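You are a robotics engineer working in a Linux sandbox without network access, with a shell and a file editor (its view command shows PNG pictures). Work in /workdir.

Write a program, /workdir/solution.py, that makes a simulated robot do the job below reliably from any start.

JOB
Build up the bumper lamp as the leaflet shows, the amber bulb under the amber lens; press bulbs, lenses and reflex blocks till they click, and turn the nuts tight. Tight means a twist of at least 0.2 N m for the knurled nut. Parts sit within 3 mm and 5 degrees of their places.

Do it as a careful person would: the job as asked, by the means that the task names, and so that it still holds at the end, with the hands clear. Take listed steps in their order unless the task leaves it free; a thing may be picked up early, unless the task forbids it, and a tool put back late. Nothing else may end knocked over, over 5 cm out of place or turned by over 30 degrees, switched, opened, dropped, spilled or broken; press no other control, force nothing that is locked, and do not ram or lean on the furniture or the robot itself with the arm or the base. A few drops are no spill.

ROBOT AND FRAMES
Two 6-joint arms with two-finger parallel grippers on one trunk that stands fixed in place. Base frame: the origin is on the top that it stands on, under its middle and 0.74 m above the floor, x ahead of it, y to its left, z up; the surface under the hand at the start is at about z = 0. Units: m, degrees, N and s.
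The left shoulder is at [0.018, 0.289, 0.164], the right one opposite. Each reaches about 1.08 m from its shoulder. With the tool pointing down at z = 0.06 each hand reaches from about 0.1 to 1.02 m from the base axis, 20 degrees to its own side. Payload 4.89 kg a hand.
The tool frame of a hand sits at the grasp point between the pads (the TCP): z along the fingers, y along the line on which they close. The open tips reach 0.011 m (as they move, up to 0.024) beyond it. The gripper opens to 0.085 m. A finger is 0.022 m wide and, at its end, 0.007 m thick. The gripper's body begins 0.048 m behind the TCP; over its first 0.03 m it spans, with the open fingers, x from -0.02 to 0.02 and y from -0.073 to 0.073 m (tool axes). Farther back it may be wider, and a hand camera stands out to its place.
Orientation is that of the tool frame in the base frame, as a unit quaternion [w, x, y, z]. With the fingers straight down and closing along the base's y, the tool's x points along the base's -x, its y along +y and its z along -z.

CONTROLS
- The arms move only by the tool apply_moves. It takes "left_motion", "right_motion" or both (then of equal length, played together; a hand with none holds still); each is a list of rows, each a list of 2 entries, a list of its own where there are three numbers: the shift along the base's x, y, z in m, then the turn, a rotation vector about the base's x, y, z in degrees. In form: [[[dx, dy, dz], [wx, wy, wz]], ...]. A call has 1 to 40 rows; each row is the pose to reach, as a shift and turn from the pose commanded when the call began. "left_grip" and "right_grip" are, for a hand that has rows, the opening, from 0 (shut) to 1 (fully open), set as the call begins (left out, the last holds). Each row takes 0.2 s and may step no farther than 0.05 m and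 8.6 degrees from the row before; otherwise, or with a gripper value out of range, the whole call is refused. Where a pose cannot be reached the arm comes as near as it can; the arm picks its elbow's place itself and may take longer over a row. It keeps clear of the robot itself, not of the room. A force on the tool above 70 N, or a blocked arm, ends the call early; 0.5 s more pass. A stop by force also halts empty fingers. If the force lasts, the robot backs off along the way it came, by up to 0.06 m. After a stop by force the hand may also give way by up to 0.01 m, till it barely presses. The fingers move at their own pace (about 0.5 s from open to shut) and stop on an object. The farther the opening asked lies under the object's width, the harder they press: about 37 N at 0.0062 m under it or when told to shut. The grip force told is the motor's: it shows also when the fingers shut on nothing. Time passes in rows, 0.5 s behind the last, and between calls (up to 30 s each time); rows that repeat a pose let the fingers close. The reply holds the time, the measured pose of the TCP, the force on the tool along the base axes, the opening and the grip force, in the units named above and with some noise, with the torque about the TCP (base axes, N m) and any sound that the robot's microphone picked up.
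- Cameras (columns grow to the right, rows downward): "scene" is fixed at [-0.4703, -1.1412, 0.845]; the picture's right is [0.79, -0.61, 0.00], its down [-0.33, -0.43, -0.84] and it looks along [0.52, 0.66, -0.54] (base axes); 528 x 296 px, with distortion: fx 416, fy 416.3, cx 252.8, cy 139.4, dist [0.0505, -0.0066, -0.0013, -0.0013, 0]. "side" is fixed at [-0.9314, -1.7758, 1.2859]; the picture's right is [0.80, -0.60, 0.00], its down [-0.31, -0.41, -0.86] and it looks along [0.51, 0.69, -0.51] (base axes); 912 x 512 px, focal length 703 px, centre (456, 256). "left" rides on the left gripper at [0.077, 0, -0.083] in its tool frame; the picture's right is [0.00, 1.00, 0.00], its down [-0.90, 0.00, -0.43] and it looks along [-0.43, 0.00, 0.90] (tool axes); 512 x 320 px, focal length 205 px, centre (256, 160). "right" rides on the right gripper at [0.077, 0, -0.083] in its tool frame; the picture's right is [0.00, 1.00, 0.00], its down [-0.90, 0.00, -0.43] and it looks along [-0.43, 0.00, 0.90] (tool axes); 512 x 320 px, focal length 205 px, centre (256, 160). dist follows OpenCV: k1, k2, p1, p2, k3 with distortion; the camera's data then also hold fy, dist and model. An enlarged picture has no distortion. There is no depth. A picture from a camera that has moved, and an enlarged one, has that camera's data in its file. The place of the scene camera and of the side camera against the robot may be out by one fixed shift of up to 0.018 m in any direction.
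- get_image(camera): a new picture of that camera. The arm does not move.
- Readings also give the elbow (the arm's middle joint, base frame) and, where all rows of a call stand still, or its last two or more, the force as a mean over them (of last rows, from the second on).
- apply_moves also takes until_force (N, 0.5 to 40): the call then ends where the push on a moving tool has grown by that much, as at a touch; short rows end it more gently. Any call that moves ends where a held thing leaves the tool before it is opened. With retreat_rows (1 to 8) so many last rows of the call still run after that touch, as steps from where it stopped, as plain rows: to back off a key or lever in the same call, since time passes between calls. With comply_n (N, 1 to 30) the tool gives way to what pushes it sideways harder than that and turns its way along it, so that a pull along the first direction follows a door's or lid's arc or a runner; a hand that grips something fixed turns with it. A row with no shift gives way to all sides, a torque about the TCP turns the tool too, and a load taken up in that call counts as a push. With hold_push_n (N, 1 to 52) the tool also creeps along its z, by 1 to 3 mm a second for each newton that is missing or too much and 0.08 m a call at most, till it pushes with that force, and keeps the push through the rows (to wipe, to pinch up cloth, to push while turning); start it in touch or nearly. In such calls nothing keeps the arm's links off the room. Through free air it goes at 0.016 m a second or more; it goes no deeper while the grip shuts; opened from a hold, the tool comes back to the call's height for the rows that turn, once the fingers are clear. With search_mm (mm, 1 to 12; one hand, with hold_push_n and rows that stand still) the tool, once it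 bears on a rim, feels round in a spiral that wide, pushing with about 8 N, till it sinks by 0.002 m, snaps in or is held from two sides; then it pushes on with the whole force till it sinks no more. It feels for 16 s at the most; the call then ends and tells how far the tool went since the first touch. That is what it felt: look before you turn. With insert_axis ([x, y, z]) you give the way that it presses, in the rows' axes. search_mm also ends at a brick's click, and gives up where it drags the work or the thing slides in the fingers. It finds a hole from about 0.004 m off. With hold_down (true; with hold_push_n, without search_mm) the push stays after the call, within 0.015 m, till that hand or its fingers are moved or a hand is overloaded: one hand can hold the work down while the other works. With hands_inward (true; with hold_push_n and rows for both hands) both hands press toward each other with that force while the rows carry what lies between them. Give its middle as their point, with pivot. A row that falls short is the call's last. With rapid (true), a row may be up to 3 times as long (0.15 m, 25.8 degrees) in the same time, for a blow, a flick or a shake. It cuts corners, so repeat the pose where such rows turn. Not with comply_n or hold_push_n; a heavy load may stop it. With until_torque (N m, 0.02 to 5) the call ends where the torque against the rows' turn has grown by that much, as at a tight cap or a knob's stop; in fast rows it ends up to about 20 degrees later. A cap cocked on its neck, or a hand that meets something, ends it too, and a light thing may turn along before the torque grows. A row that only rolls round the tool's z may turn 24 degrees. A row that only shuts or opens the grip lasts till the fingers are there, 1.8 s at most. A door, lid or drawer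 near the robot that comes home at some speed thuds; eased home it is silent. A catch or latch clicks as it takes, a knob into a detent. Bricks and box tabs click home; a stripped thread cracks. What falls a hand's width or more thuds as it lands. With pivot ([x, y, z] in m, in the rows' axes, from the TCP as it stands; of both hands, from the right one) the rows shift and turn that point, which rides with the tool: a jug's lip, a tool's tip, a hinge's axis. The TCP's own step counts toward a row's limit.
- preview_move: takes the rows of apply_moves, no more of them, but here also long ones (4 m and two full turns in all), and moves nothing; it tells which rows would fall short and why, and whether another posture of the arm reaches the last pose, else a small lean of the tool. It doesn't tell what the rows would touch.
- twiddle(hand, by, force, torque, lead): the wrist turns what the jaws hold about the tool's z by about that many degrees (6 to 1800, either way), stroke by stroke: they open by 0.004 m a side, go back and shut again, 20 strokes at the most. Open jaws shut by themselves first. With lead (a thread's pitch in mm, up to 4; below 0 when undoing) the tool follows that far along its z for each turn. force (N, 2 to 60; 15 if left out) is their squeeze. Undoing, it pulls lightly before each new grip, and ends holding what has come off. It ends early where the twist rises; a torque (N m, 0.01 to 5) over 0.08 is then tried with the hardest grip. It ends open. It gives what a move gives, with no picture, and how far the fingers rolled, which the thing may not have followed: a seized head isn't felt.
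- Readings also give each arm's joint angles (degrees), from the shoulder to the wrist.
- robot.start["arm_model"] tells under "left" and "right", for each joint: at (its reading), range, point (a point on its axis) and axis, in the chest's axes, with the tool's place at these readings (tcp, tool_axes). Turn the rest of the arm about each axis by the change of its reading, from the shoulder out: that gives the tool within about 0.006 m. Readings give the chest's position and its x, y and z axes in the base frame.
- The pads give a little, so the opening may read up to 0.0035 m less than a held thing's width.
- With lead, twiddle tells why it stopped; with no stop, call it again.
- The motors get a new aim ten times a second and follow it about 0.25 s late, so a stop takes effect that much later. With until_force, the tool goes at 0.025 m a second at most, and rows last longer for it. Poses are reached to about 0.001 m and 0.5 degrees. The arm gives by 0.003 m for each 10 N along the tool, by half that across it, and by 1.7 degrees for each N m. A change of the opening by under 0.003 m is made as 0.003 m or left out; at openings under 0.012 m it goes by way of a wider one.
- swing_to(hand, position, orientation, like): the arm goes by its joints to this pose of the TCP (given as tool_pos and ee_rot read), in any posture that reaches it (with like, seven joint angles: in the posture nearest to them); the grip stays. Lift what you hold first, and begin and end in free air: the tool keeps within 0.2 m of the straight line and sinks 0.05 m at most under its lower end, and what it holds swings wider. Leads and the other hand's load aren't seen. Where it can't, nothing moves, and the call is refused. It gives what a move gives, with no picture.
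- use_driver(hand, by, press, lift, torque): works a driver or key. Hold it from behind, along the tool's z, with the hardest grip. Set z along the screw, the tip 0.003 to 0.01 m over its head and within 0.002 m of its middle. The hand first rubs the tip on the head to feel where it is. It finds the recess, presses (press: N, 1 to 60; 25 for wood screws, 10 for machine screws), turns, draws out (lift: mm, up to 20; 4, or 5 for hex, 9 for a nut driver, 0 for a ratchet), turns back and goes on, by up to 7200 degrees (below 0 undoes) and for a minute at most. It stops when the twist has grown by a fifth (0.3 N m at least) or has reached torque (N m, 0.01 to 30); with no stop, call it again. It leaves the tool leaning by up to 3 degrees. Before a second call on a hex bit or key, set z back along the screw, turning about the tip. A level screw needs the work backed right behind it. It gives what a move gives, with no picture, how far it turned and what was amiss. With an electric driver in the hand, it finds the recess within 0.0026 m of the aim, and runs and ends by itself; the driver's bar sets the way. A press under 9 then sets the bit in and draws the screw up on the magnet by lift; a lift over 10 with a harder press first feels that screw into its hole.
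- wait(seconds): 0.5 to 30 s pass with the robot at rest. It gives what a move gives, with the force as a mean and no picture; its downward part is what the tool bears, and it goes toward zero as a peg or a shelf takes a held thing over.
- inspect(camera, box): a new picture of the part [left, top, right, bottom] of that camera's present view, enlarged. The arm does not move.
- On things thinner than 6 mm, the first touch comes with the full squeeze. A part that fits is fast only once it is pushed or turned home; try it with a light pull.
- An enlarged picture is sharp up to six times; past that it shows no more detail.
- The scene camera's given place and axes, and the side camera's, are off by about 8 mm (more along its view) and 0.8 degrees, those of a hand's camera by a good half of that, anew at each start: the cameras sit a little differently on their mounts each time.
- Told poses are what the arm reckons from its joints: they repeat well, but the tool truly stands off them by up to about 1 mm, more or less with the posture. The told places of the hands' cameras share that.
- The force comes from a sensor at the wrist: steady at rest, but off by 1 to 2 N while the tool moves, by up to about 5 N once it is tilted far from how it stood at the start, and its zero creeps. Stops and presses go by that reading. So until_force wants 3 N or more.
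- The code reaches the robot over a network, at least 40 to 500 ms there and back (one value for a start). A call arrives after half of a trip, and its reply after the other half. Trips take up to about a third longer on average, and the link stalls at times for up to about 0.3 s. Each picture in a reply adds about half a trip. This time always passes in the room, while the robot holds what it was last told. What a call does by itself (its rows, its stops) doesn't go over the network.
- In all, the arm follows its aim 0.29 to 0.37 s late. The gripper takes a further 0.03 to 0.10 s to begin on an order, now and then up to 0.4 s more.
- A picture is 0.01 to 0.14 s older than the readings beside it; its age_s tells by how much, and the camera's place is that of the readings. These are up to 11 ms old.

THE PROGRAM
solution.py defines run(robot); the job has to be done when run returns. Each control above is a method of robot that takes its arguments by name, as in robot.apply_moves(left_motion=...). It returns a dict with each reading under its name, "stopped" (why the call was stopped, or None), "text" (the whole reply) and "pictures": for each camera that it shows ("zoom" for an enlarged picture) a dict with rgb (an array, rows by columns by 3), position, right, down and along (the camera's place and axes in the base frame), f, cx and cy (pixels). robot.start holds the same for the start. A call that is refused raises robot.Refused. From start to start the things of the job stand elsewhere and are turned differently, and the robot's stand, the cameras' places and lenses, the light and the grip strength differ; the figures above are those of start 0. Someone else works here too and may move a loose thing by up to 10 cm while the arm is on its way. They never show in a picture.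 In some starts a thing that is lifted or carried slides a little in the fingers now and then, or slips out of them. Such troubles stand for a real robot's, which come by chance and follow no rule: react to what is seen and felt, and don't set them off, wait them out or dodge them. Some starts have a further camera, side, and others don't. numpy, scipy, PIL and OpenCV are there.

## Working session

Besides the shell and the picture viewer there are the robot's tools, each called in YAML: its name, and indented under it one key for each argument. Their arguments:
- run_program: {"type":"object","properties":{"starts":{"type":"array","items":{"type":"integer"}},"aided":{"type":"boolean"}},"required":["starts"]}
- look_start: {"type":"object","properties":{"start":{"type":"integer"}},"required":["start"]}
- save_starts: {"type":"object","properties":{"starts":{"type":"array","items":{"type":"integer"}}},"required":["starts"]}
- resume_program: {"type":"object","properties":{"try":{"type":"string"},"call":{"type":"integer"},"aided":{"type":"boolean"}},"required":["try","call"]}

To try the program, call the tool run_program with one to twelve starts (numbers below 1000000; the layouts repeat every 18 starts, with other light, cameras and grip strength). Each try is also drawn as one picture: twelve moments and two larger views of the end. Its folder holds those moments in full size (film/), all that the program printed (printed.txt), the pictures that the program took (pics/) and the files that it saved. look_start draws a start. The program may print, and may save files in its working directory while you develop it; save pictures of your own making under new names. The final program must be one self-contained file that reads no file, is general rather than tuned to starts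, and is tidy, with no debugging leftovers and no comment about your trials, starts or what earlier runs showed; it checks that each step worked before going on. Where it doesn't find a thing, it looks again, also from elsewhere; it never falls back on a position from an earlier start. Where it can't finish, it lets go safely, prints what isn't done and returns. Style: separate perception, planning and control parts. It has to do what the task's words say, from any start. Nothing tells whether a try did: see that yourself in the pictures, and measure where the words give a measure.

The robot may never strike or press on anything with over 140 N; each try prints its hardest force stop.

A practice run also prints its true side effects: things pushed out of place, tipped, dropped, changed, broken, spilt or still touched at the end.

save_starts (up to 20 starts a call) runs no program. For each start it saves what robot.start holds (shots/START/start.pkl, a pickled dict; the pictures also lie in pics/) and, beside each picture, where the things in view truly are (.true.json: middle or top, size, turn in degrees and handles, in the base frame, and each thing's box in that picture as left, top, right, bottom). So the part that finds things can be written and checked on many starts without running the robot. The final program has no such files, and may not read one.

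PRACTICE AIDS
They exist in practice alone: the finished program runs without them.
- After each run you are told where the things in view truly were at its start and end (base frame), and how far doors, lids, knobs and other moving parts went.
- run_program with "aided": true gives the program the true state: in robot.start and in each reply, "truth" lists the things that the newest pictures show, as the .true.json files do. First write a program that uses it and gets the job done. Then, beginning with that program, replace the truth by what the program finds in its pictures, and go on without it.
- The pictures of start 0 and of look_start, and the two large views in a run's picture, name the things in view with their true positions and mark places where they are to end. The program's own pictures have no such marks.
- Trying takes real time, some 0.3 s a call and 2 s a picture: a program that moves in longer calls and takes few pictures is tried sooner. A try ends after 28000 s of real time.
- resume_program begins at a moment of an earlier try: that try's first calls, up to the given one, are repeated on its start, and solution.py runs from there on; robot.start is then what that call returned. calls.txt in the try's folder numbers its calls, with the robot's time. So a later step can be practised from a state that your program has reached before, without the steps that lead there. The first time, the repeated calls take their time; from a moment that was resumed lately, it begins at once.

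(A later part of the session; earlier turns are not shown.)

```bash
cd /workdir && cat runs/022_start4/log.txt | cut -c1-170 | grep -v -e " down False" -e " shut " -e STATE -e " entry " -e " inserted" -e " spot " ; ls runs/022_start8; cat runs/022_start8/*.txt | head
```

```text
  64 #39 calibration right [-2.8 -4.8 -6.2 -0.2 -0.1 -0.6] [250.4 149.3 0.1 0.0 0.1 89.8] 6
  64 #39 (white red amber)
  95 #54 calibration left [3.8 -4.7 -1.0 0.1 0.5 -0.4] [251.0 150.1 -0.1 -0.0 0.2 90.4] 6
  95 #54 (white red amber)
 100 #54 leaflet (0.86 [596.2 225.4 0.0 -0.1 -0.1 -88.5])
 101 #54 bezel (0.94 [363.2 198.8 15.8 -7.8 -5.1 100.3])
 102 #54 parts box (0.71 [648.8 -372.7 -0.7 -0.0 0.0 93.9])
 103 #54 bulb stand (0.64 [316.4 472.0 0.1 0.0 -0.0 90.4])
 105 #54 bezel rest (0.84 [381.4 166.8 -1.1 -0.2 0.3 85.5])
 116 #56 ADD red lens [298.4 -203.3 22.5 51.6 92.2 92.0] [0.004942 1 -0.005284] (red lamp lens [1.362 0.7421 0.5212] 121 90)
 118 #57 ADD amber lens [298.6 -316.0 22.9 45.6 97.4 97.6] [0.001198 1 0.001494] (amber lamp lens [2.609 0.0409 0.8958] 129 90)
 120 #58 ADD nut [262.0 -81.2 8.1 -0.1 0.0 -0.8] [-0.0007288 -0.001209 1] (knurled nut [1.022 -0.1824 0.1164] 61 0)
 124 #60 ADD white lens [56.4 -161.4 22.2 55.6 87.6 87.3] [0.0004688 1 -0.003183] (white lamp lens [0.4281 -0.4302 0.1879] 115 90)
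 133 #63 ADD reflex block [117.9 -64.0 12.9 0.0 -0.1 -4.1] [0.002453 0.0004241 1] (red reflex block [0.9418 0.02782 -0.08866] 175 0)
 145 #67 ADD reflex block [396.9 -332.9 12.9 0.1 -0.3 75.0] [0.004282 -0.001972 1] (red reflex block [1.947 1.086 -0.07436] 75 0)
 154 #69 ADD reflector [191.3 469.8 10.4 -0.1 0.1 93.6] [-0.002072 0.0009526 1] (chrome reflector [1.344 1.847 0.3779] -87 0)
 156 #70 ADD reflector [237.3 582.0 10.6 -0.0 -0.0 89.3] [-0.0003289 -0.0003585 1] (chrome reflector [0.2626 1.957 0.6053] -91 0)
 165 #74 ADD amber bulb [386.6 525.3 9.9 117.7 21.7 -118.1] [-0.9994 -0.03586 -0.002261] (amber bulb [2.628 0.3106 -0.07527] -68 90)
 167 #75 ADD clear bulb [432.9 428.8 10.0 20.1 90.6 -42.2] [-0.9679 -0.2515 0.0002407] (clear bulb [1.906 1.766 0.01077] 50 90)
 171 #77 ADD reflector [335.7 664.5 10.5 -0.2 -0.2 113.1] [-0.0003307 -0.003543 1] (chrome reflector [0.731 1.477 0.5289] -67 0)
 180 #80 ADD nut [556.7 -92.5 8.2 -0.1 0.0 -0.5] [-0.000715 -0.001102 1] (knurled nut [0.7496 0.5344 0.1547] -79 0)
 239 #87 fallen (reflector 0.3844 0.6694 [392.9 110.2 34.3 45.5 58.8 86.3])
 282 #95 ADD clear bulb [103.1 537.1 10.2 -87.0 46.7 72.2] [-0.9668 -0.2556 0.0006546] (clear bulb [1.139 2.089 0.1952] -162 90)
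 282 #95 ===== reflector -64
 284 #95 leg reflector (left True 9.297 0.006 [-0.0 0.0 23.2 180.0 -0.0 0.0] [251.5 86.2 34.4 -0.2 -0.0 -89.6])
 286 #96 no free way for the left arm
 288 #96 leg reflector (left True 10.75 0.006 [-0.0 0.0 23.2 0.0 180.0 0.0] [251.5 86.2 34.4 -0.0 0.2 90.4])
 289 #97 no free way for the left arm
 291 #97 leg reflector (left True 12.97 0.006 [0.0 0.0 20.8 127.3 -127.3 0.0] [251.5 86.2 34.4 -0.2 -0.0 -89.6])
 292 #98 no free way for the left arm
 294 #98 leg reflector (left True 12.97 0.006 [0.0 0.0 20.8 127.3 127.3 -0.0] [251.5 86.2 34.4 -0.2 -0.0 -89.6])
 296 #99 no free way for the left arm
 299 #99 leg reflector (left True 0.4479 0.006 [0.0 0.0 21.7 0.0 180.0 0.0] [251.5 86.2 34.4 -0.0 0.2 90.4])
 304 #101 refit reflector 0.8196 1 [0.3 -0.2 0.1 0.1 0.3 -0.0]
 312 #106 TROUBLE the left arm was stopped: stopped in row 4 (left hand): the held thing left the tool; the commanded pose is now the measured one
 314 #108 TROUBLE the reflector slipped out of the fingers
 319 #111 ADD reflector [357.0 642.6 10.4 -0.1 -0.2 103.8] [4.178e-05 -0.003115 1] (chrome reflector [1.048 1.57 0.3948] -77 0)
 321 #111 leg reflector (left True 0.4524 0.006 [0.0 0.0 21.7 180.0 0.0 0.0] [251.5 86.2 34.4 -0.2 -0.0 -89.6])
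 325 #113 refit reflector 0.861 1 [-0.6 0.6 0.3 -0.2 0.1 -0.0]
 338 #120 in hand 0.7252 0.8875 [-2.9 -0.4 5.4 0.1 0.0 -0.1]
 343 #123 pushed [0.7 0.7 10.7 -0.1 -0.1 0.1] [-1.5 0.4 0.5]
 345 #124 pushed [-0.2 0.4 -0.5 0.5 -0.2 0.1] [-1.6 4.6 3.5]
 347 #127 seated 0.8019 0.9083 [0.0 -0.8 0.5 -0.0 0.0 0.4]
 347 #127 ===== reflector 0
 349 #127 leg reflector (left False 9.672 0.006 [0.0 -7.1 19.5 -116.4 -116.4 -20.5] [260.0 640.0 10.2 -0.0 0.0 -120.7])
 355 #129 refit reflector 0.882 1 [-0.3 -1.0 0.0 -0.0 -0.2 -0.1]
 367 #135 in hand 0.7645 0.9417 [0.6 -1.3 1.2 0.2 -0.0 -0.3]
 373 #138 set down True [-0.1 0.5 0.6 0.2 -0.0 -0.1]
 376 #140 leg reflector (left True 0.3227 0.006 [0.0 0.0 21.7 0.0 180.0 0.0] [251.1 150.2 34.2 -0.0 0.2 90.4])
 380 #142 refit reflector 0.8384 1 [-0.3 0.7 0.2 -0.1 0.0 0.0]
 394 #148 in hand 0.8889 0.8792 [-2.5 -0.6 -0.1 -0.1 -0.0 -0.4]
 402 #151 pushed [0.1 -0.0 0.2 0.1 -0.1 0.1] [-0.4 -0.3 0]
 405 #154 seated 0.8045 0.9125 [0.4 -0.4 0.7 0.1 -0.3 0.4]
 405 #154 ===== reflector 64
 407 #154 leg reflector (left False 11.43 0.006 [0.0 -11.9 17.0 -107.3 -107.3 -33.8] [80.0 160.0 10.2 -0.0 -0.0 93.6])
 411 #156 refit reflector 0.9008 1 [-1.1 -1.2 0.3 0.0 -0.1 -0.2]
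 422 #162 in hand 0.8067 0.8792 [0.2 0.5 0.7 0.2 -0.0 -0.2]
 429 #165 set down True [0.7 0.1 0.5 -0.3 0.2 -0.3]
 432 #167 leg reflector (left True 0.8247 0.006 [0.0 0.0 21.7 0.0 180.0 0.0] [250.6 214.2 34.0 -0.0 0.2 90.4])
 435 #169 refit reflector 0.8489 1 [0.8 0.1 0.1 0.1 -0.0 -0.1]
 445 #175 in hand 0.8434 0.8833 [-0.2 -0.6 0.3 0.0 -0.0 -0.1]
 452 #178 pushed [0.4 -0.9 0.3 -0.2 -0.3 -0.2] [-1.4 1.6 6.3]
 455 #181 seated 0.7989 0.9125 [0.6 -0.9 0.9 0.1 -0.5 0.0]
 455 #181 ===== clear bulb -64
 457 #181 leg clear bulb (left True 3.971 0.006 [-14.3 -3.8 25.0 -18.7 144.0 5.9] [251.6 86.2 50.6 -0.0 0.2 90.4])
 461 #183 refit clear bulb 0.9728 0.9042 [-0.2 -0.7 0.4 0.0 0.0 -0.1]
 474 #189 in hand 0.768 0.55 [-1.9 -0.4 3.5 0.4 0.0 0.7]
 480 #192 pushed [0.1 0.5 6.7 0.4 0.1 -0.1] [-2.1 0.7 -0.1]
 482 #193 pushed [0.1 0.8 6.5 0.3 0.0 -0.1] [-2 1 1.1]
 483 #195 in hand 0.7725 0.55 [0.2 -0.1 0.3 -0.2 -0.0 -0.1]
 488 #198 pushed [0.2 0.2 6.1 0.4 0.0 0.1] [-1.3 0.9 0.9]
 490 #199 pushed [0.3 0.5 6.1 0.1 0.3 -0.0] [-1.6 1 1]
 494 #200 searched [-0.4 1.5 -3.1 1.0 0.7 0.0]
 498 #204 seated 0.7761 0.7667 [-1.1 -0.8 1.8 -0.7 0.8 0.2]
 502 #206 touch [0.2 0.1 -0.2 0.0 -0.1 0.2]
 503 #207 ===== clear bulb 0
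 505 #207 leg clear bulb (left False 12.75 0.006 [-17.7 -4.6 7.5 -119.5 -15.3 -119.5] [420.0 420.0 10.0 -87.9 45.8 73.6])
 509 #209 refit clear bulb 0.9879 0.8708 [-0.5 -0.4 0.4 -0.3 0.2 -0.0]
 525 #216 in hand 0.937 0.4958 [0.4 0.6 0.1 0.0 -0.0 -0.1]
 532 #219 set down True [0.1 -0.4 -0.3 0.2 -0.2 0.1]
 534 #221 leg clear bulb (left True 3.435 0.006 [-14.3 -3.7 25.0 -18.4 144.0 5.8] [251.1 150.2 50.4 -0.0 0.2 90.4])
 540 #224 refit clear bulb 0.922 0.9083 [0.2 0.2 0.6 0.2 -0.5 0.3]
 554 #230 in hand 0.7558 0.5542 [-2.0 -0.9 2.7 -0.1 0.0 -0.1]
 559 #233 pushed [0.4 0.3 7.2 0.4 -0.5 -0.2] [-1.9 0.7 0.4]
 562 #234 pushed [1.0 1.1 6.5 0.2 0.1 0.3] [-1.6 0.9 0.7]
 564 #236 in hand 0.7788 0.5458 [0.0 0.2 -0.2 0.1 0.0 0.2]
 571 #239 pushed [0.6 0.7 6.7 -0.1 0.2 -0.1] [-1.4 1.1 0.1]
 573 #240 pushed [0.3 0.3 6.6 0.4 0.1 -0.1] [-1.6 0.6 0]
 579 #241 searched [-0.0 0.2 -1.0 1.3 0.1 0.3]
 584 #245 seated 0.7735 0.7792 [-0.3 -0.4 2.9 -1.1 1.1 -0.5]
 588 #247 touch [0.8 -0.2 1.2 -0.0 0.1 0.1]
 592 #248 press 25 [1.2 0.1 1.2 -0.2 -0.1 -0.2] -1
 598 #249 press 40 [0.7 -0.3 0.0 0.1 -0.5 -0.3] 0
 600 #250 ===== amber bulb 64
 601 #250 leg amber bulb (left False 12.77 0.006 [-18.3 -0.7 7.5 -1.6 90.0 1.6] [420.0 420.0 10.0 -83.6 57.5 81.5])
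 607 #252 refit amber bulb 0.6336 0.9375 [-1.3 1.3 0.1 12.0 4.3 2.6]
 618 #258 in hand 0.7828 0.625 [-1.6 -1.3 0.9 -0.3 -0.0 -0.2]
 624 #261 set down True [-0.3 0.2 -0.7 0.1 -0.1 0.3]
 626 #263 leg amber bulb (left True 3.374 0.006 [-14.8 -0.5 25.0 -2.6 145.0 0.8] [250.7 214.2 50.2 -0.0 0.2 90.4])
 628 #265 refit amber bulb 0.6195 0.9125 [-2.1 -1.1 -0.3 3.6 -12.3 0.9]
 639 #271 in hand 0.6581 0.5417 [-0.1 -1.0 -0.3 -0.5 0.0 -0.6]
 643 #274 pushed [0.7 -0.2 0.6 0.2 -0.0 -0.3] [-2.4 2 7.1]
 649 #278 seated 0.6132 0.6375 [1.3 1.0 -0.7 0.9 -1.3 0.2]
 652 #280 touch [0.0 0.4 1.4 -0.0 0.0 -0.1]
 656 #281 press 25 [0.8 -0.0 0.2 0.1 0.1 -0.1] 0
 657 #282 ===== white lens -64
 663 #285 refit white lens 0.6369 1 [0.6 0.3 -0.1 0.0 -0.1 -0.2]
 663 #285 ripple white lens 1 0.007781
 669 #288 refit white lens 0.9354 1 [-0.7 -0.0 0.1 0.1 -0.2 0.2]
 669 #288 ripple white lens -1 0.0001518
 671 #288 leg white lens (right False 11.89 0.006 [0.0 12.2 14.6 104.1 104.1 -37.9] [80.0 140.0 26.8 0.0 0.0 -60.0])
 691 #293 refit white lens 0.04987 1 [-4.9 6.0 -0.6 -0.1 0.2 -0.6]
 691 #293 TROUBLE the white lens is not where it was
 695 #296 ADD white lens [-28.2 -136.8 22.4 57.4 85.6 85.2] [-0.000416 1 -0.004212] (white lamp lens [0.77 -0.8446 0.4157] 113 90)
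 701 #299 refit white lens 0.6176 1 [-0.3 0.0 -0.8 0.1 -0.2 0.0]
 701 #299 ripple white lens 1 0.007648
 707 #302 refit white lens 0.9317 1 [-0.2 -0.2 0.8 0.1 -0.1 0.1]
 707 #302 ripple white lens -1 0.0003598
 710 #302 leg white lens (right False 16.43 0.006 [0.0 15.6 10.9 94.2 -94.2 49.0] [80.0 140.0 26.8 0.0 0.0 -60.0])
 718 #306 refit white lens 0.6253 1 [0.1 0.1 -1.0 -0.1 0.2 -0.1]
 741 #313 in hand 0.8583 0.9417 [1.2 -0.7 0.1 -0.6 -1.6 0.3]
 747 #316 set down True [0.5 -0.1 1.4 0.0 0.1 0.1]
 749 #318 leg white lens (left True 0.3489 0.006 [-0.0 0.0 22.2 0.0 180.0 0.0] [251.6 86.2 50.9 -0.0 0.2 90.4])
 766 #323 refit white lens 0.8963 1 [0.5 1.0 1.1 0.2 0.1 0.5]
 776 #329 in hand 0.9385 0.8792 [-0.6 -0.9 5.8 0.0 -0.0 -0.3]
 784 #333 pushed [0.2 -0.1 3.0 0.2 0.0 -0.1] [-0.8 -1.1 0.5]
 785 #334 pushed [0.1 -0.1 3.0 0.2 0.0 -0.1] [-0.9 -1.3 0.5]
 787 #336 in hand 0.9218 0.7833 [0.3 0.4 0.0 0.1 0.0 -0.1]
 797 #340 pushed [0.2 -0.6 2.9 0.3 0.1 0.0] [-1 -1 0.6]
 801 #344 seated 0.9521 0.7125 [-0.8 -0.1 3.1 -0.4 0.2 0.2]
 805 #346 touch [-0.1 0.2 1.3 0.0 0.2 -0.1]
 809 #347 press 25 [0.4 -0.7 0.4 0.0 0.2 -0.1] 0
 810 #348 ===== red lens 0
 815 #351 refit red lens 0.7468 1 [0.3 0.2 -0.2 -0.2 -0.3 -0.2]
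 815 #351 ripple red lens 1 0.1257
 820 #351 leg red lens (right False 11.84 0.006 [0.0 13.4 13.4 100.8 100.8 -41.8] [360.0 -180.0 26.7 -0.0 -0.0 -120.0])
 840 #356 refit red lens 0.9202 1 [-1.6 -1.3 0.6 0.1 -0.1 -0.4]
 856 #362 in hand 0.8126 0.7667 [-1.3 0.6 1.0 -0.1 -0.0 0.2]
 862 #365 set down True [0.3 -0.4 0.7 -0.2 0.1 0.1]
 865 #367 leg red lens (right True 0.7695 0.006 [-0.0 0.0 22.2 0.0 180.0 0.0] [251.1 150.2 50.7 -0.2 -0.0 -89.6])
 872 #370 refit red lens 0.9761 1 [1.4 -0.6 1.3 -0.0 -0.1 -0.2]
 883 #376 in hand 0.9221 0.7833 [-1.0 0.5 6.3 -0.2 -0.0 0.2]
 893 #380 pushed [0.5 -0.4 0.9 -0.2 -0.2 -0.0] [-0.5 -3 7]
 904 #385 seated 0.819 0.4625 [-0.1 0.0 1.8 -0.6 -0.2 0.5]
 907 #387 touch [-0.0 0.1 0.9 0.1 -0.1 0.1]
 911 #388 press 25 [-0.1 -0.4 -0.1 -0.0 0.2 -0.3] 0
 912 #389 ===== amber lens 64
 920 #393 refit amber lens 0.9613 1 [-2.0 -1.1 -0.4 -0.3 0.2 -0.7]
 920 #393 ripple amber lens 1 0.04928
 924 #393 leg amber lens (right False 11.79 0.006 [0.0 13.4 13.4 100.8 100.8 -41.8] [300.0 -200.0 26.7 -0.0 -0.0 -120.0])
 930 #396 refit amber lens 0.9354 1 [-0.1 -0.0 0.2 0.2 -0.2 0.1]
 943 #402 in hand 0.8335 0.7667 [-0.9 0.2 0.2 -0.0 0.0 -0.1]
 951 #405 set down True [0.7 -0.1 0.2 -0.3 0.3 0.3]
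 953 #407 leg amber lens (left True 0.7861 0.006 [-0.0 0.0 22.2 180.0 -0.0 0.0] [250.7 214.2 50.5 -0.2 -0.0 -89.6])
 971 #412 refit amber lens 0.9497 1 [2.0 0.6 1.2 -0.2 0.0 0.3]
 982 #418 in hand 0.7727 0.7833 [-0.4 -0.6 0.6 0.1 -0.0 -0.1]
 993 #422 pushed [0.5 0.3 1.9 -0.2 -0.2 -0.1] [-0.8 -0.3 0]
1002 #427 seated 0.7952 0.4625 [-0.5 0.1 1.0 0.2 0.1 0.2]
1006 #429 touch [0.6 0.1 1.6 -0.0 0.1 0.2]
1010 #430 press 25 [0.4 0.1 0.4 0.0 -0.1 0.2] 0
1011 #431 ===== reflex block -109
1015 #433 refit reflex block 0.9501 1 [-0.1 0.3 0.7 -0.0 -0.0 -0.0]
1015 #433 ripple reflex block 1 0.0958
1015 #433 leg reflex block (right True 1.914 0.006 [5.0 0.0 23.2 180.0 0.0 0.0] [251.9 41.2 37.3 -0.2 -0.0 -89.6])
1032 #439 refit reflex block 0.7065 1 [-0.4 -0.7 -0.0 0.0 0.2 -0.8]
1042 #445 in hand 0.9327 0.6167 [-0.4 0.2 0.8 -0.0 0.0 0.1]
1051 #449 pushed [0.1 0.9 1.3 -0.2 -0.1 0.3] [-0.3 -1.3 7.6]
1058 #454 seated 0.8504 0.4833 [0.8 -0.0 1.3 -0.2 -0.0 0.0]
1061 #456 touch [0.4 0.1 1.0 0.1 -0.1 -0.3]
1063 #457 press 25 [0.3 0.4 1.0 0.1 -0.1 -0.3] -1
1067 #458 press 40 [1.2 -0.1 -0.2 -0.1 0.3 0.0] 0
1068 #459 ===== reflex block 109
1070 #461 refit reflex block 0.8243 1 [-1.2 -1.3 0.4 -0.4 0.2 -0.6]
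1070 #461 ripple reflex block 1 0.09683
1071 #461 leg reflex block (right True 1.465 0.006 [-5.0 0.0 23.2 0.0 180.0 0.0] [250.3 259.2 36.6 -0.2 -0.0 -89.6])
1074 #463 refit reflex block 0.9036 1 [-0.3 -0.3 0.2 0.5 -0.1 -0.0]
1086 #470 in hand 0.9683 0.6208 [-1.9 0.0 0.2 0.1 -0.0 -0.1]
1096 #474 pushed [-0.2 0.0 1.4 -0.4 -0.0 0.2] [0 -0.6 0.6]
1099 #478 seated 0.7936 0.6875 [-0.0 -0.2 0.2 -0.9 0.2 -0.2]
1103 #480 touch [-0.4 0.5 1.1 -0.0 0.0 0.0]
1107 #481 press 25 [-0.0 0.2 -0.2 -0.0 0.2 0.0] 0
1108 #482 ===== bezel 0
1108 #482 leg bezel (left True 2.243 0.006 [-35.0 0.0 16.5 0.0 180.0 0.0] [251.1 150.2 35.9 -0.2 -0.0 -89.6])
1131 #486 refit bezel 0.7468 0.7583 [-0.1 0.8 1.8 -1.7 6.6 -0.1]
1131 #486 leg bezel (left True 2.018 0.006 [-35.0 0.0 16.5 0.0 180.0 0.0] [251.1 150.2 35.9 -0.2 -0.0 -89.6])
1132 #488 refit bezel 0.8266 0.7667 [0.1 -0.2 -0.3 1.9 -9.1 0.4]
1132 #488 leg bezel (left True 2.435 0.006 [-35.0 0.0 16.5 0.0 180.0 0.0] [251.1 150.2 35.9 -0.2 -0.0 -89.6])
1134 #490 refit bezel 0.7457 0.7708 [0.0 0.0 0.5 -1.8 9.0 -0.4]
1134 #490 leg bezel (left True 2.019 0.006 [-35.0 0.0 16.5 0.0 180.0 0.0] [251.1 150.2 35.9 -0.2 -0.0 -89.6])
1136 #492 refit bezel 0.8321 0.775 [0.0 -0.1 -0.2 1.8 -10.0 0.5]
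1136 #492 leg bezel (left True 2.543 0.006 [-35.0 0.0 16.5 0.0 180.0 0.0] [251.1 150.2 35.9 -0.2 -0.0 -89.6])
1138 #494 refit bezel 0.7125 0.775 [-0.1 -0.1 -0.5 -0.2 3.0 -0.1]
1156 #501 in hand 0.8318 0.5042 [1.1 -0.1 2.7 -0.2 2.5 -0.4]
1171 #505 pushed [0.0 -0.1 1.3 -0.1 -0.0 -0.0] [-1.1 -1.2 1.1]
1174 #508 seated 0.7891 0.275 [0.3 0.0 -0.0 -0.3 -0.0 0.1]
1174 #508 ===== nut -150
1176 #508 leg nut (right True 0.9348 0.006 [0.0 0.0 20.0 90.0 -155.9 -0.0] [252.2 0.2 56.7 -0.2 -0.2 -149.6])
1189 #513 refit nut 0.886 1 [-0.6 -0.9 0.8 0.0 -0.0 -1.1]
1202 #519 in hand 0.729 0.575 [-1.5 0.3 0.8 0.0 -0.0 0.0]
1207 #522 pushed [0.7 0.2 -0.0 -0.0 0.0 0.0] [0.8 -0.6 0.5]
1273 #523 twiddle None 900 [249.9 -0.1 73.8 126.8 126.8 0.2]
1340 #524 twiddle None 900 [250.4 0.9 71.0 -126.9 -127.3 1.3]
1379 #525 twiddle the twist at the wrist rose to the torque asked for 332 [250.2 0.2 69.3 -85.1 -158.5 0.7]
1380 #526 ===== nut 150
1381 #526 leg nut (left True 1.362 0.006 [0.0 -0.0 20.0 46.6 173.9 0.0] [250.0 300.2 55.8 -0.0 0.2 90.4])
1401 #530 refit nut 0.8621 1 [0.4 0.6 0.7 0.1 0.0 0.9]
1413 #536 in hand 0.8435 0.6083 [0.2 -0.1 -0.1 0.0 -0.0 -0.0]
1420 #539 pushed [1.0 -0.2 1.7 -0.0 0.0 0.0] [-0.1 -0.9 -0.8]
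1479 #540 twiddle None 430 [250.9 299.7 75.6 76.9 -162.4 -0.2]
1534 #541 twiddle None 430 [250.6 299.6 74.8 63.4 -168.5 -1.1]
1599 #542 twiddle None 420 [250.6 299.5 74.3 63.2 -168.2 -0.5]
1650 #543 twiddle None 420 [251.1 300.3 72.1 -63.2 168.2 -0.5]
1685 #544 twiddle None 410 [250.9 300.0 70.2 -77.9 162.1 0.0]
1706 #545 twiddle the twist at the wrist rose to the torque asked for 86 [250.9 300.5 70.0 -107.9 143.9 -0.2]
1709 #547 END
kept.pkl
log.txt
pics
printed.txt
replies.txt
solution.py
state_113.pkl
state_194.pkl
state_214.pkl
state_249.pkl
state_273.pkl
state_317.pkl
state_355.pkl
state_83.pkl
state_98.pkl
  63 #37 calibration right [1.0 -3.0 4.0 0.8 -0.0 0.2] [200.3 -100.3 0.5 0.1 0.1 90.0] 6
  63 #37 (white red amber)
 104 #53 calibration left [5.3 -2.8 -10.5 -0.2 0.1 0.0] [198.7 -99.6 -0.2 0.2 0.1 89.8] 6
 104 #53 (white red amber)
 108 #53 leaflet (0.81 [487.0 -54.9 -1.1 -0.4 -0.6 -89.2])
 109 #53 bezel (0.93 [309.8 -72.8 17.6 2.2 1.8 88.7])
 110 #53 parts box (0.61 [596.0 -621.3 -0.7 0.0 0.0 94.0])
 111 #53 bulb stand (0.66 [201.0 268.3 0.5 0.0 -0.0 80.2])
 112 #53 bezel rest (0.66 [309.7 -72.8 -0.5 0.0 -0.0 88.7])
 122 #55 spot [0.288 -0.408 0.012] (amber lens 0.7078 1 [284.6 -405.6 21.7 58.3 84.3 84.2])
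```

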